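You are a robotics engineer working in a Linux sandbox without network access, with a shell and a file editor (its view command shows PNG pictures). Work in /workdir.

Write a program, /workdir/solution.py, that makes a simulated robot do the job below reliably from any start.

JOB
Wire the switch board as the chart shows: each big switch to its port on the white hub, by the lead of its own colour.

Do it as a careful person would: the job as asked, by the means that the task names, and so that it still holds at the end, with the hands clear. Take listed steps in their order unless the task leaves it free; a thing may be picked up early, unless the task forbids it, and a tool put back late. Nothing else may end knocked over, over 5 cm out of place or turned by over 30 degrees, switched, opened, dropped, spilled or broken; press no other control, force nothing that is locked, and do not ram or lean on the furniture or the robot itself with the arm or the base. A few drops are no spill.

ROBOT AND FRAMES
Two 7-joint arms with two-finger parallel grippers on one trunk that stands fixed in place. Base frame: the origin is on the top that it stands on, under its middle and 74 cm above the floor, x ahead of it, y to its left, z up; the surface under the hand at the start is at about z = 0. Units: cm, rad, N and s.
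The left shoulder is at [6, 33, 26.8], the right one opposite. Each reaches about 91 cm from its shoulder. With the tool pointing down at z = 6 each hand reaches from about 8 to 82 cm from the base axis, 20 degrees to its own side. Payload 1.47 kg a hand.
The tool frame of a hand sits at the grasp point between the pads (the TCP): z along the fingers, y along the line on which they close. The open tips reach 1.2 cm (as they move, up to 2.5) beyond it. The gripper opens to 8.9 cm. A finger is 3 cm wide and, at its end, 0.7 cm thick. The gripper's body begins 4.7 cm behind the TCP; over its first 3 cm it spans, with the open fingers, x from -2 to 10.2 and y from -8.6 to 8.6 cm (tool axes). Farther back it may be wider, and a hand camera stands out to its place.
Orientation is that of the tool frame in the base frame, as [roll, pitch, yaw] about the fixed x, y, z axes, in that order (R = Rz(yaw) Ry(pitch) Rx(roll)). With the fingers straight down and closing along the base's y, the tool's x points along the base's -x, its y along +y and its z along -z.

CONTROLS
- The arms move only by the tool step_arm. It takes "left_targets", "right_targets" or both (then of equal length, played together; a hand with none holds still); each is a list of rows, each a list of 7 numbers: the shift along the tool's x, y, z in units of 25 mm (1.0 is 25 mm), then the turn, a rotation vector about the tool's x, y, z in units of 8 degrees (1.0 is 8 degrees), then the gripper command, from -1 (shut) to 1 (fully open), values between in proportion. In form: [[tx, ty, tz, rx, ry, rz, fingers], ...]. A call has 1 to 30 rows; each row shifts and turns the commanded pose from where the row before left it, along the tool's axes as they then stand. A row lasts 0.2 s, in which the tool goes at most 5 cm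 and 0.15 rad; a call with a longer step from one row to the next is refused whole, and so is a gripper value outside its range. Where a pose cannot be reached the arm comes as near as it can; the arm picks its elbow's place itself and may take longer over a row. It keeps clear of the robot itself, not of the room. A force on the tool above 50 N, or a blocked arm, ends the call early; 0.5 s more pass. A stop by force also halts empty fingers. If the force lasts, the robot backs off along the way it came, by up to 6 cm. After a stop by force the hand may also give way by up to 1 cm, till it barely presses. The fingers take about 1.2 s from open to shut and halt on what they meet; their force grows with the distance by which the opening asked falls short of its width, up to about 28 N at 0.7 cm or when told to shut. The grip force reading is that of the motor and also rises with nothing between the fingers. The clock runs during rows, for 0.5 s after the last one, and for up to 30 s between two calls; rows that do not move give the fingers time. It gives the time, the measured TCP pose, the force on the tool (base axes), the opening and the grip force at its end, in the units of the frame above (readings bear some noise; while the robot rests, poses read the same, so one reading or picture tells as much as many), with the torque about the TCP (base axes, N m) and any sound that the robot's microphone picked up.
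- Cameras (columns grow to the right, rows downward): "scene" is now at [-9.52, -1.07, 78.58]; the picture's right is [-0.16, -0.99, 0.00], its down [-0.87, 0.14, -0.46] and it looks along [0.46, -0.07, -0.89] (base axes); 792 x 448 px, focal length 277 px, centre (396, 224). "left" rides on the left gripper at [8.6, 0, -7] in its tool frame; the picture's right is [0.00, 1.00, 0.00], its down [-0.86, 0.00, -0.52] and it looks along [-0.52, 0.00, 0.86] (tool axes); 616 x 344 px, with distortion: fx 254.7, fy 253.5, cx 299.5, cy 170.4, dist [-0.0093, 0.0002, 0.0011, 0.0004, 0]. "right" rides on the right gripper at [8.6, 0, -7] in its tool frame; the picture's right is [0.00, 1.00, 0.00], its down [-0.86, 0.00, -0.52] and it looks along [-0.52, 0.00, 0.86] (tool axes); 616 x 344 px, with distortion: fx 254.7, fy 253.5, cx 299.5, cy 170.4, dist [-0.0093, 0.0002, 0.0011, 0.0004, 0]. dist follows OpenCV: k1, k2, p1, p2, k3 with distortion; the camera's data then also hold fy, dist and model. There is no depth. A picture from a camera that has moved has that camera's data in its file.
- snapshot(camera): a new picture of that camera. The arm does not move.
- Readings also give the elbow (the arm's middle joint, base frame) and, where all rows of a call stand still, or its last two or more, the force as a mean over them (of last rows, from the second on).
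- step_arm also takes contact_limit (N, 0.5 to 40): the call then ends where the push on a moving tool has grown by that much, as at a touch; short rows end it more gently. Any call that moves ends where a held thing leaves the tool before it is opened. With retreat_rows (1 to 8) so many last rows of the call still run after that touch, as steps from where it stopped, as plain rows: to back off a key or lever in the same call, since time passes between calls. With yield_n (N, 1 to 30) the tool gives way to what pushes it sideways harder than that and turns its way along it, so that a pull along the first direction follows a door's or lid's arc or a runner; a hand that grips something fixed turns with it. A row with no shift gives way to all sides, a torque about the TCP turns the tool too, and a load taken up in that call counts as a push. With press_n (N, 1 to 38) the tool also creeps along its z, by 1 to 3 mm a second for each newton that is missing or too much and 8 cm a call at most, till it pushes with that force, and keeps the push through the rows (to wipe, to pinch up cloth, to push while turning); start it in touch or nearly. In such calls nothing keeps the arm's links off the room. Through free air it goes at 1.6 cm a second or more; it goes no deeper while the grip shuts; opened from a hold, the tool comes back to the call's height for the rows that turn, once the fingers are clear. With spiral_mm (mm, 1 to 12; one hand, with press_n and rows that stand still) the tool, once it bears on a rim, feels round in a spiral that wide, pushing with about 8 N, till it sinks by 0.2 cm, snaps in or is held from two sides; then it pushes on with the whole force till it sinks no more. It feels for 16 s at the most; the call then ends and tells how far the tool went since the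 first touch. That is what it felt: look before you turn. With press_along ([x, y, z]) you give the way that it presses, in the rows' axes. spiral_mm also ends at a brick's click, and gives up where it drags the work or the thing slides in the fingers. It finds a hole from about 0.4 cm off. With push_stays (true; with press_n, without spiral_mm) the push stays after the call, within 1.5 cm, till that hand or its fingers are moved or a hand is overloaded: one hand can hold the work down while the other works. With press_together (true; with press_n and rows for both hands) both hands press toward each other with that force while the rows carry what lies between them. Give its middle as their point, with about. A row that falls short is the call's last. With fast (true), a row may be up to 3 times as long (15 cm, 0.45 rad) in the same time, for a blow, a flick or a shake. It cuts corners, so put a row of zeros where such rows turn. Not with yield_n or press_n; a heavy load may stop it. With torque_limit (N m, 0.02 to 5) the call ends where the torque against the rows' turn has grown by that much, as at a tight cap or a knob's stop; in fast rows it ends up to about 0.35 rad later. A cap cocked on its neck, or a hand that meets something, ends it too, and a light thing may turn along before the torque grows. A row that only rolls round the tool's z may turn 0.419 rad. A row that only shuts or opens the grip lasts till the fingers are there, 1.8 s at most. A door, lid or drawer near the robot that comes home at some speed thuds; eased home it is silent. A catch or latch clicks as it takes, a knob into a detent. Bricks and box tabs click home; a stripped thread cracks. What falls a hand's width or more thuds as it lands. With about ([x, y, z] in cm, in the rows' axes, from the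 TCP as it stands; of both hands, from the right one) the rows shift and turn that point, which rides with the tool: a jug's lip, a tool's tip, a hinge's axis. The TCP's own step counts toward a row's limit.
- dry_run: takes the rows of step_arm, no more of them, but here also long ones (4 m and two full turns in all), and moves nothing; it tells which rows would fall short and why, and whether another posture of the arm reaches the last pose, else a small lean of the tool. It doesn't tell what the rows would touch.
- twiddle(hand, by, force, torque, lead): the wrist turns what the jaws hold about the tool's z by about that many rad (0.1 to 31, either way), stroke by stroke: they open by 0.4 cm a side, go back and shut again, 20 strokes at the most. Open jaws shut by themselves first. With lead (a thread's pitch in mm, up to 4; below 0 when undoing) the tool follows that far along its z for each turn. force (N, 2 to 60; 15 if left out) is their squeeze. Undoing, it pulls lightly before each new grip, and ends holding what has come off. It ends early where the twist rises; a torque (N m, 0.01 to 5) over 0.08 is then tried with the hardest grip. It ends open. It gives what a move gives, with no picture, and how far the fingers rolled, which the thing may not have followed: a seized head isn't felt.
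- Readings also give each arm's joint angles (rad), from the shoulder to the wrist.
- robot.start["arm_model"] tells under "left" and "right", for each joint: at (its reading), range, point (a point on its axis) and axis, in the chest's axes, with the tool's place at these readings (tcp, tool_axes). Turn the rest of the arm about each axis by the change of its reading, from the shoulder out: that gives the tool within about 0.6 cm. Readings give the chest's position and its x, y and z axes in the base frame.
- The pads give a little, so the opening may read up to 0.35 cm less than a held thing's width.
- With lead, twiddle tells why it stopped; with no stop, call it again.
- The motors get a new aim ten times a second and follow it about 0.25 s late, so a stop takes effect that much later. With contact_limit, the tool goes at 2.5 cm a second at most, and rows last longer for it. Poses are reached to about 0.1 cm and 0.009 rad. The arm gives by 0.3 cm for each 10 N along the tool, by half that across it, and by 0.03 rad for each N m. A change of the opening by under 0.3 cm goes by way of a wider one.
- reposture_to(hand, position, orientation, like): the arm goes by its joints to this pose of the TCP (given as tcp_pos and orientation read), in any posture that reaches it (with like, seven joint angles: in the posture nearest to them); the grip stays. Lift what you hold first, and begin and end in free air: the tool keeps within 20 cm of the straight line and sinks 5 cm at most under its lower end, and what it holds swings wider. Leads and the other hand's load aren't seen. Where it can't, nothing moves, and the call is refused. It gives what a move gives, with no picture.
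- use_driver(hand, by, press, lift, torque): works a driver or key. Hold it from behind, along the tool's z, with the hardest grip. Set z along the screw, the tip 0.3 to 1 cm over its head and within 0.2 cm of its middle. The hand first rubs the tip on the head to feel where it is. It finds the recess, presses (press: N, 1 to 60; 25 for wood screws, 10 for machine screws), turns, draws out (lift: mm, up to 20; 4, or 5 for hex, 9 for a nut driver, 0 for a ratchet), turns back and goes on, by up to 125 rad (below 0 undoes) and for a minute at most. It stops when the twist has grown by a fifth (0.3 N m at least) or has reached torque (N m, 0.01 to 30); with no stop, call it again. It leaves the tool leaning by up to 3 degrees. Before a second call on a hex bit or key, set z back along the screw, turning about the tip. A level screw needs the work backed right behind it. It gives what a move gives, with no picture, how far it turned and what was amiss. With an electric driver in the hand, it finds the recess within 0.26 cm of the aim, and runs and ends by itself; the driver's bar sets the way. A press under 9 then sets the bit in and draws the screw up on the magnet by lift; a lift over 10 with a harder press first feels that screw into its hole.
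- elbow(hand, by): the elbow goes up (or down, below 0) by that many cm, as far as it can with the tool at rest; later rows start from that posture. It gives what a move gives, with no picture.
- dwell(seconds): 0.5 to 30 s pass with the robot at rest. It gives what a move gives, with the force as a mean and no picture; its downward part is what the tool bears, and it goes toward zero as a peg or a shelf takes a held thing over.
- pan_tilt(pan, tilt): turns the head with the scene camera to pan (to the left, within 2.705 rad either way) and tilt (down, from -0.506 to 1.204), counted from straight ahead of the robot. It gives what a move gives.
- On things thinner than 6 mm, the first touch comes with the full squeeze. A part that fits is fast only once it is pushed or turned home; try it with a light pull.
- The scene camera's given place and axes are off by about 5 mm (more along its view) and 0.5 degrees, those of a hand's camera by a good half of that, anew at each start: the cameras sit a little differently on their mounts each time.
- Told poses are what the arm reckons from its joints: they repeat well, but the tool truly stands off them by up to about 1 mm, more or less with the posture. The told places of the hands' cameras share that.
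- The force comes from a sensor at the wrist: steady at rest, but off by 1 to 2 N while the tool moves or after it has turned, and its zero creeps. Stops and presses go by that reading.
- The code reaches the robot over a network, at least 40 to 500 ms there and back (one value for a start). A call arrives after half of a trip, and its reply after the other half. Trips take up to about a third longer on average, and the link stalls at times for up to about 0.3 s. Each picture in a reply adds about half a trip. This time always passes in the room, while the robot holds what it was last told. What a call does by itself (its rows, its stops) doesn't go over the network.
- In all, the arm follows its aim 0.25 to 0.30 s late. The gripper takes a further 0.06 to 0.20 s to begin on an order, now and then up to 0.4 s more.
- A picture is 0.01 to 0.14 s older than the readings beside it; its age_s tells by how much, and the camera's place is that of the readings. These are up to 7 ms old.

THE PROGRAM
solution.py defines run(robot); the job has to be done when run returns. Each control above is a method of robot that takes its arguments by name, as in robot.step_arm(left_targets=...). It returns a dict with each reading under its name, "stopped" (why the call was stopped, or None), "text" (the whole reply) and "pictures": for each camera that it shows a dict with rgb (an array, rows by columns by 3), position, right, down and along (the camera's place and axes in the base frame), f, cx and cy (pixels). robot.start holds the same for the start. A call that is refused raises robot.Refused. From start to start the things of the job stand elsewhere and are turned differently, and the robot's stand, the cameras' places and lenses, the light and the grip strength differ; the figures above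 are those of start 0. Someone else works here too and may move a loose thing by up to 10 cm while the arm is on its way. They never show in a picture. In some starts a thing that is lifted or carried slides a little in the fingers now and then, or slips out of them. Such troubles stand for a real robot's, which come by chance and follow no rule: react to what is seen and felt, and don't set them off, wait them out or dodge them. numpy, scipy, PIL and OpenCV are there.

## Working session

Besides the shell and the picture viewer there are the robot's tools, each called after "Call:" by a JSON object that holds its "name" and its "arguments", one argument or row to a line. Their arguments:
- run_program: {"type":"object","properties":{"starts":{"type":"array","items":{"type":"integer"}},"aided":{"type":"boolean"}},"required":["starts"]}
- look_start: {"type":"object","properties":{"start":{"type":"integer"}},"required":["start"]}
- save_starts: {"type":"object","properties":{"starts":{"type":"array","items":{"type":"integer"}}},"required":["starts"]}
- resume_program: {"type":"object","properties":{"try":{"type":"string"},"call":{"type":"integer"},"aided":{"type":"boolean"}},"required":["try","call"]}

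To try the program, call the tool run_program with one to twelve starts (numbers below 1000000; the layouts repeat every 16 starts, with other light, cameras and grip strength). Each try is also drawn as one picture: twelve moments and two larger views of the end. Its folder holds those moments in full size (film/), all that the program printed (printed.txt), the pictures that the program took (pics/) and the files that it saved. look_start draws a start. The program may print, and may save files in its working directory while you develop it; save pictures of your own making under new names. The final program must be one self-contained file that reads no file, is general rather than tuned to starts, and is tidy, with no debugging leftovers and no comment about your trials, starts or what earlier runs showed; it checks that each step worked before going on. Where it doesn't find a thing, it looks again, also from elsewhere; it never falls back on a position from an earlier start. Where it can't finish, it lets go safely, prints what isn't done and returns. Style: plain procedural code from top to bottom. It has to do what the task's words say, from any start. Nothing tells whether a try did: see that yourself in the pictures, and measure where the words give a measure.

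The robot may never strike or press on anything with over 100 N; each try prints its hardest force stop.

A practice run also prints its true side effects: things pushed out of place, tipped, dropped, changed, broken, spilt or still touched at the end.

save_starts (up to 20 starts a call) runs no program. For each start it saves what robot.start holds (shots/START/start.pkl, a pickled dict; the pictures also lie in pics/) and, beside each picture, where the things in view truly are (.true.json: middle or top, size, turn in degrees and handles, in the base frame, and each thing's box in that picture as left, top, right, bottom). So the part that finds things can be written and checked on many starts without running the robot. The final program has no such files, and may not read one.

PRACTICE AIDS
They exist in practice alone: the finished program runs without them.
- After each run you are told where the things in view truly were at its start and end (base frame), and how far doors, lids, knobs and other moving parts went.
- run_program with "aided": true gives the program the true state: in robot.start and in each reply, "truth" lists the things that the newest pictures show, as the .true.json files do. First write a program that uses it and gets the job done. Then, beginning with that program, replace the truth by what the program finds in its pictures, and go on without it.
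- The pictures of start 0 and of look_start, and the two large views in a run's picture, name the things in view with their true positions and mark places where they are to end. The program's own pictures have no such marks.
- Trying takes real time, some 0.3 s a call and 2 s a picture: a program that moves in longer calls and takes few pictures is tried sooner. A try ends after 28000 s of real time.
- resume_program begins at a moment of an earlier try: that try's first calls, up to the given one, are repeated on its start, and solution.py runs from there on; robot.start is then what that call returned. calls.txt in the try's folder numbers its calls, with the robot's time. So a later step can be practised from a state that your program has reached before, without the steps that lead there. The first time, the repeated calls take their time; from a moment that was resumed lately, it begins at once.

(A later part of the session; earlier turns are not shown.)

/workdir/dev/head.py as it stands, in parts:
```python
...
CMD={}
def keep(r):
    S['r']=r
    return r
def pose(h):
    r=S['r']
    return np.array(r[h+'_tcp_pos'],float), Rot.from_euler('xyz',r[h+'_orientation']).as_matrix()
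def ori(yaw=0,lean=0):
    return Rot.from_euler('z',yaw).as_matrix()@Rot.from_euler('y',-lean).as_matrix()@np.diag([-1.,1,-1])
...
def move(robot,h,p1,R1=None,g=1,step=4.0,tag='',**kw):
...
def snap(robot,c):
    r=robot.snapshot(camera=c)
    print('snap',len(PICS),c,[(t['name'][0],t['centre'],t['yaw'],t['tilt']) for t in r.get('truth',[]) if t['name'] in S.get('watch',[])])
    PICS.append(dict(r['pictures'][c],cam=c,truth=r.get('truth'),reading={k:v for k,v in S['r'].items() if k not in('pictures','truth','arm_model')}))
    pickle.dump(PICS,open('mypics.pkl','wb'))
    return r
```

View /workdir/v/a.png

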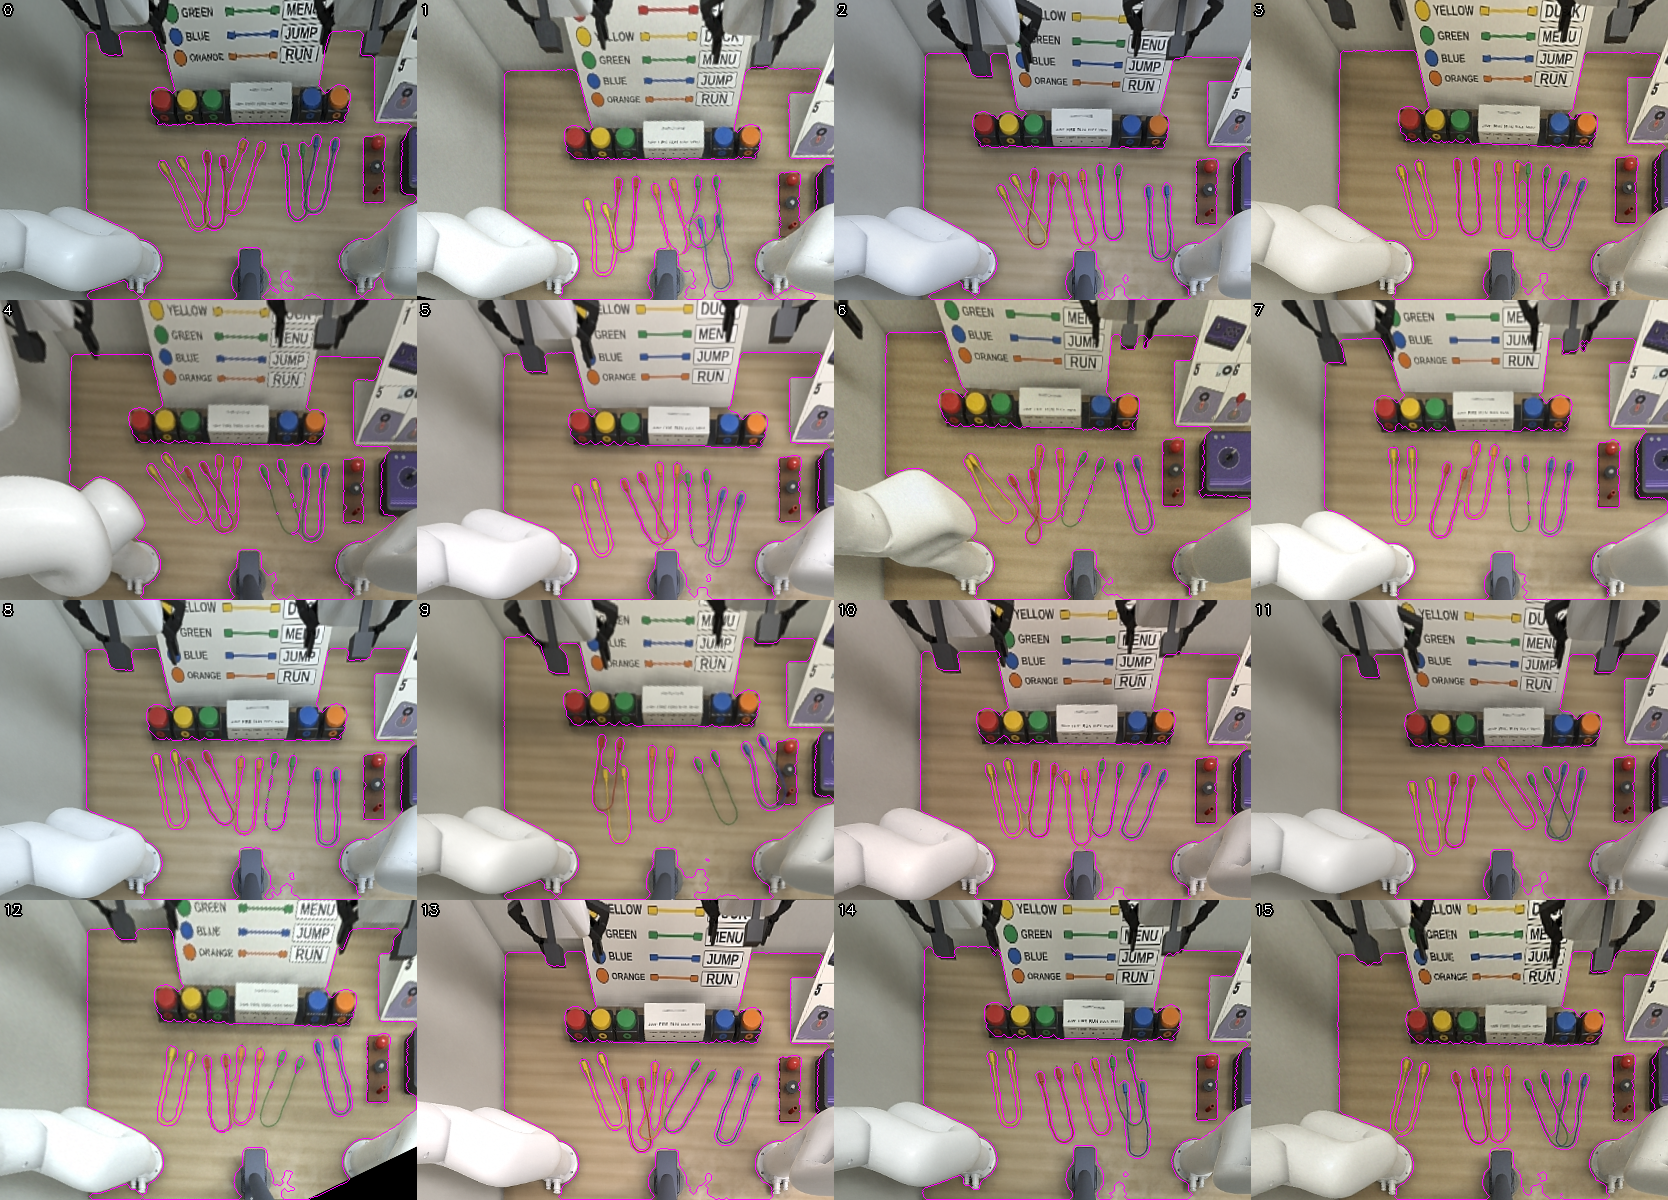

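View /workdir/v/b.png

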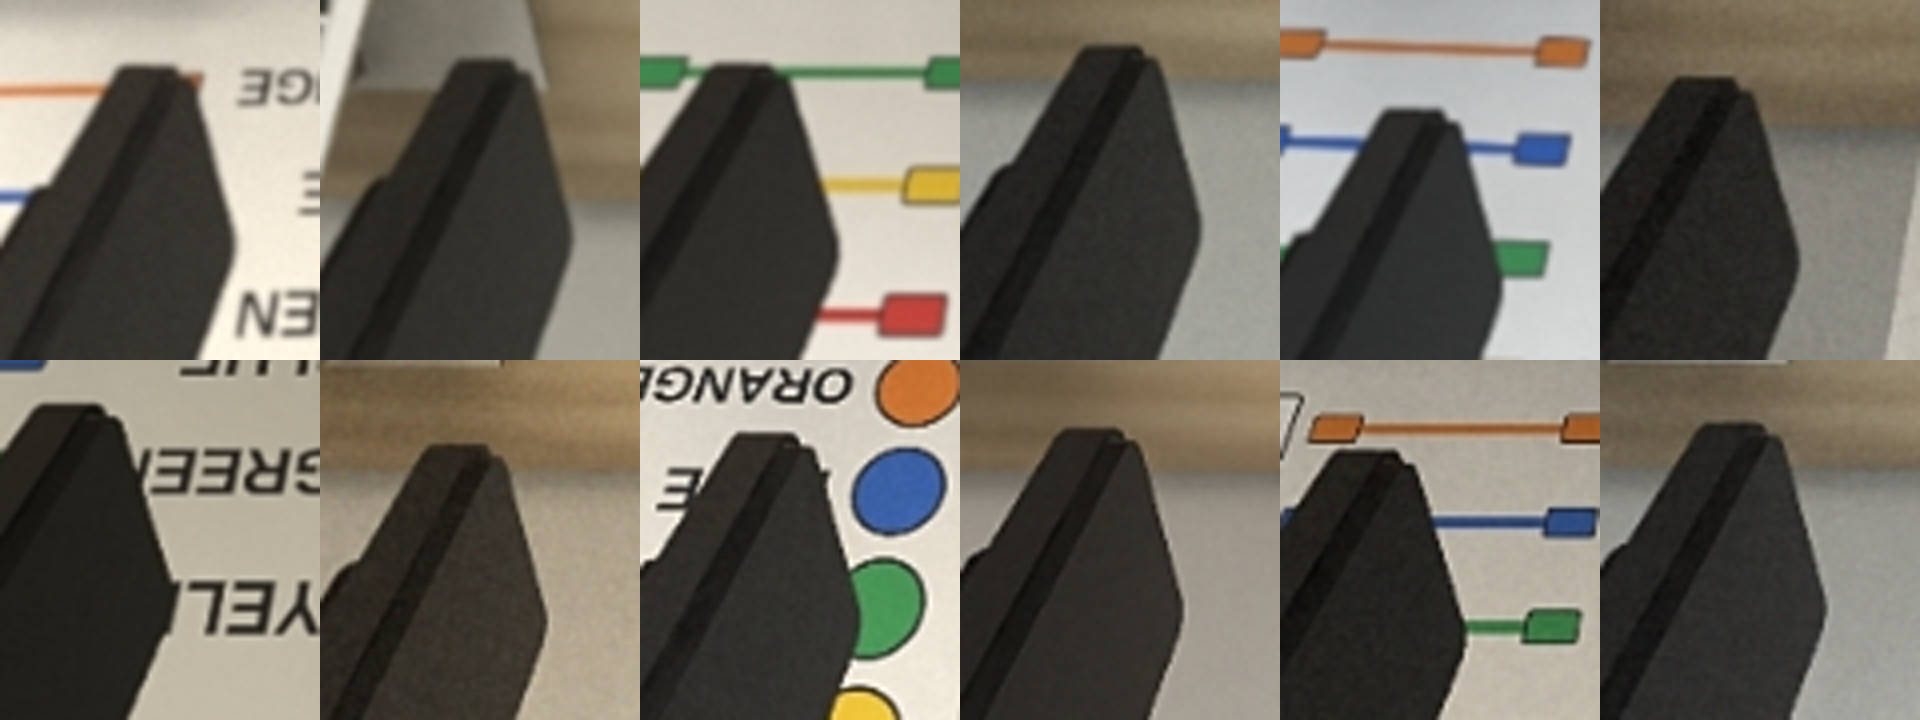

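```bash
cd /workdir; cat dev/head.py > solution.py; cat >> solution.py <<'EOF'
def run(robot):
    keep(robot.start)
    J=[]
    pickle.dump({k:v for k,v in robot.start.items()},open('start.pkl','wb'))
    def mv(h,p,R,g,**k):
        r=move(robot,h,p,R,g,**k);J.append((h,CMD[h],r[h+'_joint angles'],r[h+'_elbow']));pickle.dump(J,open('joints.pkl','wb'))
    r=robot.dry_run(left_targets=[[0,0,-8,0,0,0,1]]);print(r)
    r=robot.dry_run(right_targets=[[-2,24,8,0,0,0,1]]);print(r)
    p,R=pose('left')
    mv('left',[p[0],p[1],52],R,-0.7)
    h='right'
    mv(h,[24,0,24],ori(),1)
    r=snap(robot,h)
    T=r['truth']
    b=[t for t in T if t['name']=='switch board'] or [t for t in robot.start['truth'] if t['name']=='switch board']
    if b: bx,by=b[0]['centre'][:2]
    else:
        b=[t for t in T+robot.start['truth'] if t['name']=='wiring chart'];bx,by=b[0]['centre'][:2];bx-=14
    fx=bx-4
    mv(h,[fx-10,by-5,24],ori(0,0.9),1);snap(robot,h)
    mv(h,[fx-3,by-3,11],ori(0,0.5),1);snap(robot,h)
    mv(h,[fx-14,by-3,12],ori(0,0),1);snap(robot,h)
    pl=[t for t in T if 'plug' in t['name'] and t['centre'][1]<25]
    seen=set()
    for t in pl:
        if t['name'] in seen: continue
        seen.add(t['name'])
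        a=np.radians((t['yaw'])%180-90);e=np.array([np.cos(a),np.sin(a),0]);n=np.array([-e[1],e[0],0])
        c=np.array(t['centre'])
        mv(h,c-5*n+[0,0,8.4],ori(a),-0.4);snap(robot,h)
        mv(h,c-0.7*e+[0,0,6.4],ori(a),-0.4);snap(robot,h)
EOF
```

```text
(no output)
```

Call:
{"name": "run_program", "arguments": {
  "starts": [0,1,2,3,4,5,6,7,9,11,12,14],
  "aided": true
}}

```text
start 0: the program ran to its end; ended at 40 s after 31 calls; force stops 0; side effects: none; picture: runs/005_start0/film.png
truly, at the start (base frame, cm): yellow lead middle [24.0, 17.6, 0.3]; yellow plug middle [34.1, 25.5, 0.6], turned 121.0 degrees; yellow plug middle [35.3, 20.1, 0.6], turned 119.0 degrees; red lead middle [24.5, 10.5, 0.4]; red plug middle [37.2, 12.8, 0.6], turned 93.0 degrees; red plug middle [35.6, 8.0, 0.6], turned 95.0 degrees; orange lead middle [28.7, 3.3, 0.3]; orange plug middle [40.5, 2.1, 0.6], turned 70.0 degrees; orange plug middle [39.5, -3.2, 0.6], turned 68.0 degrees; green lead middle [27.2, -13.6, 0.4]; green plug middle [38.8, -10.2, 0.6], turned 97.0 degrees; green plug middle [39.4, -15.5, 0.6], turned 91.0 degrees; blue lead middle [29.2, -20.0, 0.3]; blue plug middle [41.4, -19.5, 0.6], turned 82.0 degrees; blue plug middle [40.5, -24.9, 0.6], turned 79.0 degrees; ball top middle [39.6, -36.5, 2.7], turned 90.0 degrees
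truly, at the end (base frame, cm): yellow lead middle [24.0, 17.6, 0.3]; yellow plug middle [34.1, 25.5, 0.6], turned 121.0 degrees; yellow plug middle [35.3, 20.1, 0.6], turned 119.0 degrees; red lead middle [24.5, 10.5, 0.4]; red plug middle [37.2, 12.8, 0.6], turned 93.0 degrees; red plug middle [35.6, 8.0, 0.6], turned 95.0 degrees; orange lead middle [28.7, 3.3, 0.3]; orange plug middle [40.5, 2.1, 0.6], turned 70.0 degrees; orange plug middle [39.5, -3.2, 0.6], turned 68.0 degrees; green lead middle [27.2, -13.6, 0.4]; green plug middle [38.8, -10.2, 0.6], turned 97.0 degrees; green plug middle [39.4, -15.5, 0.6], turned 91.0 degrees; blue lead middle [29.2, -20.0, 0.3]; blue plug middle [41.4, -19.5, 0.6], turned 82.0 degrees; blue plug middle [40.5, -24.9, 0.6], turned 79.0 degrees; ball top middle [39.6, -36.5, 2.7], turned 90.0 degrees
 56.6] []
 r [24.  0. 24.] err [-0.05  0.01 -0.02] [-0.002 -0.     0.002] F [0.0, 0.1, -0.1] [-0.01, 0.0, 0.01] gap 8.88 0.0 t 5.4 elb [8.69, -39.01, 55.81] []
snap 0 right []
 r [36.8 -5.1 24. ] err [-0.07 -0.08  0.04] [-0.002  0.001  0.005] F [1.4, 0.7, -1.1] [-0.08, 0.02, -0.08] gap 8.88 0.0 t 8.4 elb [4.6, -41.2, 55.41] []
snap 1 right []
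 r [43.8 -3.1 11. ] err [-0.05 -0.04  0.02] [-0.004 -0.003 -0.004] F [0.8, 1.0, -0.2] [-0.1, 0.09, -0.05] gap 8.88 0.0 t 10.7 elb [10.88, -27.19, 55.59] []
snap 2 right []
 r [32.8 -3.1 12. ] err [ 0.03 -0.07 -0.03] [ 0.002  0.004 -0.002] F [0.0, 0.0, -0.1] [0.01, -0.01, 0.01] gap 8.88 0.0 t 14.2 elb [8.79, -30.8, 56.42] []
snap 3 right []
 r [37.724 15.727  9.   ] err [-0.004 -0.027  0.04 ] [ 0.005  0.003 -0.004] F [0.3, -2.1, -0.3] [0.31, 0.03, 0.0] gap 2.67 0.0 t 17.6 elb [14.19, -15.49, 49.41] []
snap 4 right []
 r [34.688 19.761  7.   ] err [ 0.002 -0.081  0.03 ] [ 0.001  0.002 -0.004] F [0.5, -2.1, 0.0] [0.31, 0.05, 0.0] gap 2.67 0.1 t 19.6 elb [13.51, -13.0, 47.5] []
snap 5 right []
 r [37.462  7.807  9.   ] err [ 0.018 -0.087  0.1  ] [-0.001 -0.     0.002] F [0.5, -0.1, 0.2] [0.02, 0.06, -0.01] gap 2.67 0.0 t 22.1 elb [12.41, -19.69, 52.71] []
snap 6 right []
 r [36.501 12.763  7.   ] err [-0.031 -0.013  0.03 ] [-0.004 -0.     0.001] F [0.1, 0.0, -0.1] [0.02, 0.0, 0.0] gap 2.67 0.0 t 24.1 elb [12.69, -16.01, 50.29] []
snap 7 right []
 r [38.79  -2.598  9.   ] err [-0.11  -0.072  0.06 ] [-0.001 -0.002 -0.001] F [-0.4, 1.7, 0.5] [-0.25, -0.05, -0.01] gap 2.67 0.2 t 26.6 elb [11.21, -25.18, 55.1] []
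snap 8 right []
 r [39.842  2.339  7.   ] err [-0.022 -0.039  0.01 ] [-0.004  0.     0.   ] F [-0.5, 1.4, -0.1] [-0.19, -0.07, 0.0] gap 2.67 0.1 t 28.7 elb [12.6, -20.49, 53.01] []
snap 9 right []
 r [ 39.409 -15.163   9.   ] err [0.021 0.013 0.01 ] [-0.006 -0.001  0.001] F [0.1, -0.6, -0.2] [0.09, 0.01, 0.0] gap 2.67 0.1 t 32.1 elb [9.59, -32.29, 56.3] []
snap 10 right []
 r [ 38.105 -10.285   7.   ] err [-0.015 -0.105 -0.04 ] [ 0.001  0.    -0.001] F [-0.2, -0.3, -0.3] [0.05, -0.05, 0.02] gap 2.67 0.0 t 35.0 elb [10.79, -29.01, 55.91] []
snap 11 right []
 r [ 40.704 -24.451   9.   ] err [-0.104 -0.099  0.03 ] [ 0.006  0.001 -0.004] F [-0.3, 0.6, -0.4] [-0.11, -0.04, 0.0] gap 2.67 0.0 t 37.4 elb [8.08, -36.09, 56.3] []
snap 12 right []
 r [ 40.707 -19.403   7.   ] err [-0.007 -0.077 -0.01 ] [-0.     0.002 -0.004] F [-0.4, 0.4, 0.3] [-0.05, -0.05, 0.0] gap 2.67 0.0 t 39.4 elb [10.39, -31.9, 56.21] []
snap 13 right []

start 1: the program ran to its end; ended at 34 s after 31 calls; force stops 0; side effects: none; picture: runs/005_start1/film.png
truly, at the start (base frame, cm): yellow lead middle [11.1, 19.3, 0.3]; yellow plug middle [23.5, 23.7, 0.6], turned 106.0 degrees; yellow plug middle [22.2, 18.4, 0.6], turned 109.0 degrees; red lead middle [18.1, 12.9, 0.3]; red plug middle [29.9, 14.5, 0.6], turned 86.0 degrees; red plug middle [30.1, 9.2, 0.6], turned 87.0 degrees; orange lead middle [17.1, -2.0, 0.3]; orange plug middle [28.1, 3.4, 0.6], turned 103.0 degrees; orange plug middle [29.3, -1.9, 0.6], turned 103.0 degrees; green lead middle [18.6, -11.1, 0.6]; green plug middle [30.2, -9.2, 0.6], turned 92.0 degrees; green plug middle [30.4, -14.7, 0.6], turned 92.0 degrees; blue lead middle [6.8, -14.9, 0.3]; blue plug middle [18.0, -9.9, 0.6], turned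 102.0 degrees; blue plug middle [19.1, -15.3, 0.6], turned 101.0 degrees; wiring chart middle [53.9, 1.0, 14.0], turned -90.0 degrees
truly, at the end (base frame, cm): yellow lead middle [11.1, 19.3, 0.3]; yellow plug middle [23.5, 23.7, 0.6], turned 106.0 degrees; yellow plug middle [22.2, 18.4, 0.6], turned 109.0 degrees; red lead middle [18.1, 12.9, 0.3]; red plug middle [29.9, 14.5, 0.6], turned 86.0 degrees; red plug middle [30.1, 9.2, 0.6], turned 87.0 degrees; orange lead middle [17.1, -2.0, 0.3]; orange plug middle [28.1, 3.4, 0.6], turned 103.0 degrees; orange plug middle [29.3, -1.9, 0.6], turned 103.0 degrees; green lead middle [18.6, -11.1, 0.6]; green plug middle [30.2, -9.2, 0.6], turned 92.0 degrees; green plug middle [30.4, -14.7, 0.6], turned 92.0 degrees; blue lead middle [6.8, -14.9, 0.3]; blue plug middle [18.0, -9.9, 0.6], turned 102.0 degrees; blue plug middle [19.1, -15.3, 0.6], turned 101.0 degrees; switch board middle [41.0, 1.0, 3.1], turned -90.0 degrees
, -0.06, -0.01] gap 1.27 0.1 t 2.5 elb [5.31, 33.8, 56.6] []
 r [24.  0. 24.] err [-0.04  0.05  0.08] [-0.001 -0.     0.001] F [-0.2, -0.3, -0.1] [0.04, -0.05, 0.0] gap 8.88 0.0 t 4.7 elb [4.97, -37.3, 56.21] []
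snap 0 right []
 r [27. -4. 24.] err [-0.01  0.08  0.05] [ 0.008  0.001 -0.003] F [-0.9, 0.3, -0.5] [-0.02, -0.16, -0.04] gap 8.88 0.1 t 7.5 elb [-1.8, -42.01, 54.11] []
snap 1 right []
 r [34. -2. 11.] err [0.12 0.1  0.07] [ 0.    -0.003 -0.001] F [-0.1, 0.1, -0.5] [0.02, -0.06, 0.02] gap 8.88 0.0 t 9.7 elb [7.51, -30.61, 56.4] []
snap 2 right []
 r [23. -2. 12.] err [-0.09  0.1   0.01] [ 0.006 -0.004 -0.001] F [0.2, -0.2, 0.2] [0.04, 0.03, 0.0] gap 8.88 0.0 t 11.8 elb [5.27, -34.1, 56.5] []
snap 3 right []
 r [24.878 18.894  9.   ] err [0.002 0.116 0.05 ] [ 0.002 -0.001 -0.002] F [0.0, -0.5, 0.4] [0.08, 0.01, 0.0] gap 2.69 0.1 t 14.8 elb [12.61, -17.1, 51.09] []
snap 4 right []
 r [22.827 23.507  7.   ] err [0.073 0.123 0.16 ] [ 0.002 -0.002 -0.002] F [0.2, -0.8, 0.5] [0.13, 0.04, 0.01] gap 2.69 0.0 t 16.5 elb [12.91, -13.71, 48.41] []
snap 5 right []
 r [29.551  9.512  9.   ] err [-0.001 -0.052  0.07 ] [ 0.003 -0.002 -0.002] F [0.2, 0.2, 0.0] [-0.04, 0.03, 0.0] gap 2.69 0.0 t 18.8 elb [12.0, -22.4, 54.0] []
snap 6 right []
 r [29.202 14.549  7.   ] err [-0.002  0.071  0.13 ] [ 0.    -0.003  0.   ] F [0.1, 0.0, 0.1] [0.02, 0.01, -0.01] gap 2.69 0.1 t 20.6 elb [13.11, -18.21, 51.6] []
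snap 7 right []
 r [29.225 -1.472  9.   ] err [0.015 0.042 0.02 ] [0.006 0.001 0.002] F [0.2, -0.8, 0.0] [0.12, 0.04, 0.0] gap 2.69 0.0 t 23.0 elb [8.69, -29.3, 56.2] []
snap 8 right []
 r [27.418  3.243  7.   ] err [0.052 0.027 0.09 ] [ 0.003  0.003 -0.   ] F [0.5, -0.7, 0.0] [0.11, 0.08, 0.0] gap 2.69 0.0 t 24.7 elb [10.5, -25.71, 55.3] []
snap 9 right []
 r [ 30.374 -14.197   9.   ] err [-0.074  0.017 -0.01 ] [ 0.004 -0.002 -0.003] F [0.0, -0.1, -0.1] [0.02, -0.01, 0.0] gap 2.69 0.1 t 27.2 elb [4.0, -36.62, 56.31] []
snap 10 right []
 r [29.5   -9.224  7.   ] err [0.01  0.094 0.07 ] [-0.001 -0.002 -0.003] F [-0.1, -0.1, -0.2] [0.02, -0.03, 0.0] gap 2.69 0.1 t 28.9 elb [7.09, -32.61, 56.5] []
snap 11 right []
 r [ 19.04  -14.791   9.   ] err [ 0.01   0.031 -0.05 ] [ 0.003 -0.005  0.002] F [-0.1, -0.7, 0.1] [0.11, -0.01, 0.0] gap 2.69 0.1 t 31.2 elb [-2.0, -45.5, 52.6] []
snap 12 right []
 r [ 17.315 -10.046   7.   ] err [-0.045  0.046  0.   ] [-0.002 -0.     0.   ] F [0.1, -0.9, 0.1] [0.14, 0.02, 0.0] gap 2.69 0.1 t 33.0 elb [2.2, -39.71, 55.6] []
snap 13 right []

start 2: the program ran to its end; ended at 26 s after 31 calls; force stops 0; side effects: none; picture: runs/005_start2/film.png
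truly, at the start (base frame, cm): yellow lead middle [18.8, 17.3, 0.4]; yellow plug middle [27.8, 25.0, 0.6], turned 116.0 degrees; yellow plug middle [30.8, 21.0, 0.6], turned 117.0 degrees; red lead middle [20.3, 13.8, 0.3]; red plug middle [32.7, 15.3, 0.6], turned 86.0 degrees; red plug middle [31.6, 9.9, 0.6], turned 85.0 degrees; orange lead middle [20.5, 0.9, 0.3]; orange plug middle [31.7, 6.2, 0.6], turned 105.0 degrees; orange plug middle [32.5, 0.9, 0.6], turned 97.0 degrees; green lead middle [22.4, -8.0, 0.3]; green plug middle [34.2, -4.4, 0.6], turned 94.0 degrees; green plug middle [34.3, -9.8, 0.6], turned 88.0 degrees; blue lead middle [16.4, -22.6, 0.3]; blue plug middle [28.2, -19.0, 0.6], turned 95.0 degrees; blue plug middle [28.6, -24.4, 0.6], turned 95.0 degrees; wiring chart middle [59.0, -1.0, 14.0], turned -92.0 degrees
truly, at the end (base frame, cm): yellow lead middle [18.8, 17.3, 0.4]; yellow plug middle [27.8, 25.0, 0.6], turned 116.0 degrees; yellow plug middle [30.8, 21.0, 0.6], turned 117.0 degrees; red lead middle [20.3, 13.8, 0.3]; red plug middle [32.7, 15.3, 0.6], turned 86.0 degrees; red plug middle [31.6, 9.9, 0.6], turned 85.0 degrees; orange lead middle [20.5, 0.9, 0.3]; orange plug middle [31.7, 6.2, 0.6], turned 105.0 degrees; orange plug middle [32.5, 0.9, 0.6], turned 97.0 degrees; green lead middle [22.4, -8.0, 0.3]; green plug middle [34.2, -4.4, 0.6], turned 94.0 degrees; green plug middle [34.3, -9.8, 0.6], turned 88.0 degrees; blue lead middle [16.4, -22.6, 0.3]; blue plug middle [28.2, -19.0, 0.6], turned 95.0 degrees; blue plug middle [28.6, -24.4, 0.6], turned 95.0 degrees; dust washer middle [28.0, -36.5, 2.3], turned 90.0 degrees
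ap 1.37 0.1 t 1.8 elb [4.2, 33.7, 56.5] []
 r [24.  0. 24.] err [-0.08 -0.02  0.03] [-0.002 -0.001 -0.002] F [-0.1, 0.2, 0.3] [-0.02, -0.02, 0.0] gap 8.89 0.0 t 3.8 elb [8.09, -38.89, 55.89] []
snap 0 right []
 r [31.  -0.7 24. ] err [0.04 0.01 0.04] [-0.001  0.003 -0.002] F [0.0, 0.0, 0.2] [-0.03, -0.04, 0.01] gap 8.89 0.0 t 6.0 elb [4.7, -38.5, 55.99] []
snap 1 right []
 r [38.   1.3 11. ] err [ 0.    0.02 -0.01] [-0.005 -0.001 -0.001] F [0.4, 0.1, 0.3] [-0.02, 0.02, 0.0] gap 8.89 0.1 t 7.6 elb [10.01, -27.09, 55.71] []
snap 2 right []
 r [27.   1.3 12. ] err [-0.09 -0.03  0.08] [0.001 0.    0.   ] F [-0.1, -0.1, -0.1] [0.02, -0.01, 0.0] gap 8.89 0.0 t 9.4 elb [8.12, -30.19, 56.4] []
snap 3 right []
 r [33.07  16.545  9.   ] err [ 0.    -0.045  0.04 ] [-0.002  0.003  0.   ] F [-0.1, -0.2, 0.3] [0.01, -0.03, 0.0] gap 2.7 0.1 t 11.2 elb [13.19, -16.42, 50.4] []
snap 4 right []
 r [30.176 20.682  7.   ] err [-0.016  0.018  0.   ] [-0.001  0.002 -0.002] F [0.1, -0.1, 0.2] [0.0, 0.02, -0.01] gap 2.7 0.0 t 12.4 elb [12.61, -13.6, 48.3] []
snap 5 right []
 r [32.351 10.312  9.   ] err [-0.031 -0.072  0.05 ] [-0.001 -0.002  0.002] F [-0.3, -0.4, 0.1] [0.06, -0.04, 0.0] gap 2.7 0.1 t 14.0 elb [11.19, -20.09, 53.09] []
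snap 6 right []
 r [32.002 15.349  7.   ] err [0.008 0.001 0.05 ] [-0.001 -0.002  0.   ] F [-0.3, -0.1, 0.3] [0.03, -0.06, 0.01] gap 2.7 0.1 t 15.2 elb [11.71, -15.9, 50.5] []
snap 7 right []
 r [32.994  1.37   9.   ] err [-0.034 -0.07   0.   ] [ 0.005 -0.001  0.002] F [0.2, 0.0, 0.3] [-0.01, 0.02, -0.01] gap 2.7 0.0 t 16.8 elb [10.51, -25.91, 55.39] []
snap 8 right []
 r [31.024  6.019  7.   ] err [ 0.016 -0.039  0.03 ] [ 0.003  0.001 -0.002] F [0.2, -0.2, -0.2] [0.01, 0.04, -0.01] gap 2.7 0.2 t 18.2 elb [10.8, -22.21, 54.12] []
snap 9 right []
 r [34.549 -9.388  9.   ] err [0.041 0.068 0.03 ] [-0.001 -0.005  0.002] F [0.0, 0.1, 0.1] [-0.03, 0.0, -0.01] gap 2.7 0.0 t 20.6 elb [8.8, -32.09, 56.41] []
snap 10 right []
 r [33.502 -4.449  7.   ] err [-0.042 -0.031  0.01 ] [-0.001 -0.005 -0.   ] F [-0.3, -0.1, -0.1] [0.0, -0.04, 0.0] gap 2.7 0.1 t 22.6 elb [10.2, -28.02, 55.9] []
snap 11 right []
 r [ 28.636 -23.981   9.   ] err [-0.076 -0.079  0.05 ] [ 0.002 -0.004  0.003] F [-0.2, -0.3, -0.1] [0.03, -0.02, 0.0] gap 2.7 0.0 t 24.6 elb [-2.11, -44.9, 52.91] []
snap 12 right []
 r [ 27.503 -19.061   7.   ] err [-0.033 -0.059 -0.01 ] [-0.008 -0.001  0.003] F [0.1, -0.5, 0.3] [0.08, 0.0, 0.0] gap 2.7 0.0 t 25.8 elb [2.4, -41.69, 54.99] []
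snap 13 right []

start 3: the program ran to its end; ended at 42 s after 31 calls; force stops 0; side effects: none; picture: runs/005_start3/film.png
truly, at the start (base frame, cm): yellow lead middle [22.3, 24.1, 0.3]; yellow plug middle [33.1, 29.9, 0.6], turned 105.0 degrees; yellow plug middle [34.5, 24.5, 0.6], turned 105.0 degrees; red lead middle [23.4, 10.0, 0.3]; red plug middle [35.2, 13.4, 0.6], turned 94.0 degrees; red plug middle [35.5, 8.0, 0.6], turned 94.0 degrees; orange lead middle [22.6, -1.6, 0.3]; orange plug middle [34.6, 1.2, 0.6], turned 91.0 degrees; orange plug middle [34.6, -4.3, 0.6], turned 91.0 degrees; green lead middle [21.9, -10.0, 0.4]; green plug middle [34.3, -7.5, 0.6], turned 88.0 degrees; green plug middle [33.4, -12.9, 0.6], turned 84.0 degrees; blue lead middle [19.2, -16.9, 0.4]; blue plug middle [31.4, -18.3, 0.6], turned 72.0 degrees; blue plug middle [29.6, -23.4, 0.6], turned 70.0 degrees; wiring chart middle [59.3, 0.7, 14.0], turned -90.0 degrees
truly, at the end (base frame, cm): yellow lead middle [22.3, 24.1, 0.3]; yellow plug middle [33.1, 29.9, 0.6], turned 105.0 degrees; yellow plug middle [34.5, 24.5, 0.6], turned 105.0 degrees; red lead middle [23.4, 10.0, 0.3]; red plug middle [35.2, 13.4, 0.6], turned 94.0 degrees; red plug middle [35.5, 8.0, 0.6], turned 94.0 degrees; orange lead middle [22.6, -1.6, 0.3]; orange plug middle [34.6, 1.2, 0.6], turned 91.0 degrees; orange plug middle [34.6, -4.3, 0.6], turned 91.0 degrees; green lead middle [21.9, -10.0, 0.4]; green plug middle [34.3, -7.5, 0.6], turned 88.0 degrees; green plug middle [33.4, -12.9, 0.6], turned 84.0 degrees; blue lead middle [19.2, -16.9, 0.4]; blue plug middle [31.4, -18.3, 0.6], turned 72.0 degrees; blue plug middle [29.6, -23.4, 0.6],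 turned 70.0 degrees; dust washer middle [28.0, -36.5, 2.3], turned 90.0 degrees
.28 0.1 t 3.2 elb [8.8, 33.0, 56.4] []
 r [24.  0. 24.] err [-0.04 -0.02  0.02] [-0.002 -0.     0.002] F [0.2, -0.1, 0.2] [0.02, 0.02, 0.01] gap 8.88 0.0 t 5.6 elb [4.99, -37.4, 56.2] []
snap 0 right []
 r [31.3 -3.7 24. ] err [-0.05  0.01 -0.03] [ 0.001  0.003 -0.   ] F [0.1, -0.2, 0.0] [0.04, -0.01, 0.02] gap 8.88 0.0 t 8.9 elb [-0.69, -40.1, 54.9] []
snap 1 right []
 r [38.3 -1.7 11. ] err [ 0.04 -0.03  0.05] [-0.    -0.003 -0.004] F [0.4, -0.2, 0.3] [0.04, 0.07, 0.02] gap 8.88 0.0 t 11.6 elb [9.49, -29.09, 56.11] []
snap 2 right []
 r [27.3 -1.7 12. ] err [-0.05  0.06 -0.01] [0.001 0.    0.002] F [-0.2, -0.2, 0.2] [0.03, -0.02, 0.0] gap 8.88 0.0 t 14.6 elb [6.59, -31.81, 56.5] []
snap 3 right []
 r [35.794 19.67   9.   ] err [ 0.076 -0.05  -0.01 ] [-0.003 -0.001 -0.   ] F [-0.4, -0.6, -0.1] [0.09, -0.05, 0.02] gap 2.69 0.1 t 17.7 elb [17.0, -15.21, 48.01] []
snap 4 right []
 r [33.824 24.319  7.   ] err [ 0.086 -0.009  0.   ] [-0.003 -0.003 -0.   ] F [0.1, 0.1, 0.1] [0.0, 0.02, 0.01] gap 2.69 0.0 t 20.1 elb [17.31, -12.2, 44.89] []
snap 5 right []
 r [35.549  8.412  9.   ] err [-0.019 -0.082  0.04 ] [-0.003 -0.004 -0.   ] F [0.2, 0.4, 0.2] [-0.06, 0.04, 0.01] gap 2.69 0.0 t 23.2 elb [14.32, -21.8, 53.11] []
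snap 6 right []
 r [34.502 13.351  7.   ] err [-0.022 -0.011  0.   ] [-0.003 -0.002  0.002] F [-0.5, 0.1, 0.1] [-0.01, -0.07, 0.02] gap 2.69 0.1 t 25.6 elb [15.6, -18.39, 50.89] []
snap 7 right []
 r [34.687 -3.799  9.   ] err [-0.037 -0.061 -0.02 ] [0.004 0.    0.001] F [0.6, 0.1, 0.5] [0.0, 0.09, 0.0] gap 2.69 0.1 t 28.5 elb [10.29, -28.6, 55.89] []
snap 8 right []
 r [33.9    1.188  7.   ] err [-0.    -0.018 -0.03 ] [-0.002  0.002  0.002] F [0.2, 0.1, 0.2] [0.0, 0.03, 0.01] gap 2.69 0.0 t 30.8 elb [12.51, -25.2, 54.8] []
snap 9 right []
 r [ 34.126 -12.497   9.   ] err [ 0.024 -0.093  0.   ] [ 0.001 -0.004 -0.004] F [0.3, 0.4, 0.2] [-0.05, 0.05, 0.0] gap 2.69 0.0 t 33.6 elb [6.61, -33.1, 56.6] []
snap 10 right []
 r [33.6   -7.476  7.   ] err [-0.     0.026  0.01 ] [-0.002 -0.002 -0.002] F [0.2, 0.1, 0.4] [0.0, 0.04, 0.01] gap 2.69 0.0 t 35.8 elb [9.62, -29.7, 56.18] []
snap 11 right []
 r [ 29.855 -23.055   9.   ] err [-0.095 -0.025  0.   ] [ 0.006 -0.004 -0.003] F [-0.2, -0.2, 0.5] [0.02, -0.03, 0.01] gap 2.69 0.1 t 38.7 elb [-2.1, -39.51, 54.71] []
snap 12 right []
 r [ 30.734 -18.084   7.   ] err [-0.024  0.004 -0.07 ] [-0.001 -0.002 -0.001] F [0.1, -0.3, 0.6] [0.04, 0.02, 0.0] gap 2.69 0.1 t 41.0 elb [3.5, -36.11, 56.29] []
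snap 13 right []

start 4: the program ran to its end; ended at 40 s after 31 calls; force stops 0; side effects: none; picture: runs/005_start4/film.png
truly, at the start (base frame, cm): yellow lead middle [26.0, 19.4, 0.3]; yellow plug middle [33.9, 28.8, 0.6], turned 127.0 degrees; yellow plug middle [37.2, 24.4, 0.6], turned 127.0 degrees; red lead middle [23.6, 10.2, 0.3]; red plug middle [33.4, 18.2, 0.6], turned 117.0 degrees; red plug middle [35.0, 13.4, 0.6], turned 122.0 degrees; orange lead middle [24.9, 6.3, 0.3]; orange plug middle [37.0, 8.7, 0.6], turned 89.0 degrees; orange plug middle [36.6, 3.3, 0.6], turned 86.0 degrees; green lead middle [23.6, -11.0, 0.3]; green plug middle [34.0, -4.5, 0.6], turned 110.0 degrees; green plug middle [35.8, -9.7, 0.6], turned 110.0 degrees; blue lead middle [22.2, -19.4, 0.3]; blue plug middle [34.1, -17.1, 0.6], turned 93.0 degrees; blue plug middle [34.2, -22.7, 0.6], turned 84.0 degrees; wiring chart middle [60.1, 4.1, 14.0], turned -91.0 degrees
truly, at the end (base frame, cm): yellow lead middle [26.0, 19.4, 0.3]; yellow plug middle [33.9, 28.8, 0.6], turned 127.0 degrees; yellow plug middle [37.2, 24.4, 0.6], turned 127.0 degrees; red lead middle [23.6, 10.2, 0.3]; red plug middle [33.4, 18.2, 0.6], turned 117.0 degrees; red plug middle [35.0, 13.4, 0.6], turned 122.0 degrees; orange lead middle [24.9, 6.3, 0.3]; orange plug middle [37.0, 8.7, 0.6], turned 89.0 degrees; orange plug middle [36.6, 3.3, 0.6], turned 86.0 degrees; green lead middle [23.6, -11.0, 0.3]; green plug middle [34.0, -4.5, 0.6], turned 110.0 degrees; green plug middle [35.8, -9.7, 0.6], turned 110.0 degrees; blue lead middle [22.2, -19.4, 0.3]; blue plug middle [34.1, -17.1, 0.6], turned 93.0 degrees; blue plug middle [34.2, -22.7, 0.6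], turned 84.0 degrees; ball top middle [34.6, -31.5, 2.7], turned 90.0 degrees
b [4.1, 27.28, 56.0] []
 r [24.  0. 24.] err [0.01 0.04 0.  ] [-0.004 -0.002  0.001] F [0.1, 0.2, 0.3] [-0.04, 0.0, 0.0] gap 8.88 0.1 t 5.0 elb [3.09, -36.2, 56.3] []
snap 0 right []
 r [32.  1. 24.] err [-0.04  0.01 -0.03] [-0.001 -0.     0.   ] F [-0.3, 0.4, 0.3] [-0.04, 0.0, -0.06] gap 8.88 0.1 t 7.8 elb [-0.4, -34.69, 55.79] []
snap 1 right []
 r [39.  3. 11.] err [-0.04  0.01 -0.04] [-0.001  0.001  0.001] F [-0.2, 0.4, 0.2] [-0.02, 0.0, -0.03] gap 8.88 0.2 t 10.2 elb [12.4, -26.88, 55.22] []
snap 2 right []
 r [28.  3. 12.] err [-0.06  0.03  0.01] [ 0.002 -0.003 -0.001] F [-0.1, -0.2, -0.2] [0.01, 0.0, -0.01] gap 8.88 0.1 t 12.5 elb [8.7, -28.5, 56.11] []
snap 3 right []
 r [40.209 20.407  9.   ] err [-0.079  0.063  0.02 ] [-0.    -0.003 -0.   ] F [-0.6, -0.1, 0.1] [0.03, -0.09, -0.01] gap 2.66 0.1 t 15.3 elb [23.28, -16.8, 44.78] []
snap 4 right []
 r [36.641 23.979  7.   ] err [-0.111  0.021 -0.02 ] [-0.    -0.003 -0.   ] F [-0.5, -0.2, -0.1] [0.03, -0.07, 0.0] gap 2.66 0.1 t 17.4 elb [22.69, -14.42, 42.99] []
snap 5 right []
 r [35.67  13.745  9.   ] err [-0.1    0.125  0.05 ] [ 0.001 -0.002  0.003] F [-0.1, -0.3, -0.1] [0.04, -0.01, 0.0] gap 2.66 0.1 t 20.2 elb [19.81, -21.19, 50.4] []
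snap 6 right []
 r [32.776 17.882  7.   ] err [-0.036  0.008  0.12 ] [ 0.001 -0.004  0.003] F [-0.3, -0.1, 0.2] [0.01, -0.05, -0.01] gap 2.66 0.1 t 22.9 elb [20.3, -18.52, 48.5] []
snap 7 right []
 r [36.913  3.701  9.   ] err [-0.073  0.069  0.04 ] [ 0.004 -0.003  0.005] F [-0.1, 0.4, -0.1] [-0.06, -0.01, -0.02] gap 2.66 0.0 t 25.9 elb [15.81, -25.92, 54.03] []
snap 8 right []
 r [36.3    8.712  7.   ] err [-0.04   0.018  0.04 ] [ 0.004 -0.003  0.005] F [-0.1, -0.1, -0.1] [0.0, -0.02, 0.0] gap 2.66 0.1 t 28.5 elb [18.58, -23.1, 51.92] []
snap 9 right []
 r [35.71  -9.198  9.   ] err [-0.06   0.008  0.01 ] [ 0.007 -0.002  0.006] F [-0.4, -0.2, 0.1] [0.03, -0.04, -0.01] gap 2.66 0.1 t 31.0 elb [8.2, -30.08, 56.3] []
snap 10 right []
 r [33.342 -4.739  7.   ] err [-0.062  0.049  0.03 ] [ 0.001 -0.002  0.004] F [-0.3, -0.2, 0.1] [0.04, -0.04, -0.01] gap 2.66 0.3 t 32.9 elb [10.69, -28.9, 55.89] []
snap 11 right []
 r [ 34.362 -22.093   9.   ] err [0.048 0.063 0.05 ] [ 0.002 -0.003  0.   ] F [-0.1, 0.3, -0.2] [-0.04, -0.03, -0.01] gap 2.66 0.1 t 36.2 elb [1.31, -32.2, 56.2] []
snap 12 right []
 r [ 33.401 -17.137   7.   ] err [0.049 0.057 0.   ] [ 0.002 -0.003  0.   ] F [-0.2, -0.2, -0.1] [0.02, -0.04, 0.0] gap 2.66 0.0 t 38.8 elb [4.2, -31.4, 56.5] []
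snap 13 right []

start 5: the program ran to its end; ended at 28 s after 31 calls; force stops 0; side effects: none; picture: runs/005_start5/film.png
truly, at the start (base frame, cm): yellow lead middle [17.2, 20.8, 0.3]; yellow plug middle [28.0, 26.6, 0.6], turned 105.0 degrees; yellow plug middle [29.4, 21.2, 0.6], turned 105.0 degrees; red lead middle [19.8, 5.0, 0.3]; red plug middle [29.6, 12.5, 0.6], turned 113.0 degrees; red plug middle [31.8, 7.5, 0.6], turned 113.0 degrees; orange lead middle [22.3, -0.3, 0.3]; orange plug middle [34.4, 2.1, 0.6], turned 97.0 degrees; orange plug middle [34.1, -3.1, 0.6], turned 88.0 degrees; green lead middle [20.1, -9.8, 0.3]; green plug middle [31.8, -6.2, 0.6], turned 94.0 degrees; green plug middle [32.3, -11.7, 0.6], turned 94.0 degrees; blue lead middle [14.5, -16.5, 0.3]; blue plug middle [26.8, -16.6, 0.6], turned 75.0 degrees; blue plug middle [25.4, -21.9, 0.6], turned 76.0 degrees; switch board middle [45.1, -0.4, 3.1], turned -91.0 degrees
truly, at the end (base frame, cm): yellow lead middle [17.2, 20.8, 0.3]; yellow plug middle [28.0, 26.6, 0.6], turned 105.0 degrees; yellow plug middle [29.4, 21.2, 0.6], turned 105.0 degrees; red lead middle [19.8, 5.0, 0.3]; red plug middle [29.6, 12.5, 0.6], turned 113.0 degrees; red plug middle [31.8, 7.5, 0.6], turned 113.0 degrees; orange lead middle [22.3, -0.3, 0.3]; orange plug middle [34.4, 2.1, 0.6], turned 97.0 degrees; orange plug middle [34.1, -3.1, 0.6], turned 88.0 degrees; green lead middle [20.1, -9.8, 0.3]; green plug middle [31.8, -6.2, 0.6], turned 94.0 degrees; green plug middle [32.3, -11.7, 0.6], turned 94.0 degrees; blue lead middle [14.5, -16.5, 0.3]; blue plug middle [26.8, -16.6, 0.6], turned 75.0 degrees; blue plug middle [25.4, -21.9, 0.6],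 turned 76.0 degrees; dust washer middle [28.0, -36.5, 2.3], turned 90.0 degrees
32 0.0 t 2.1 elb [2.21, 34.1, 56.3] []
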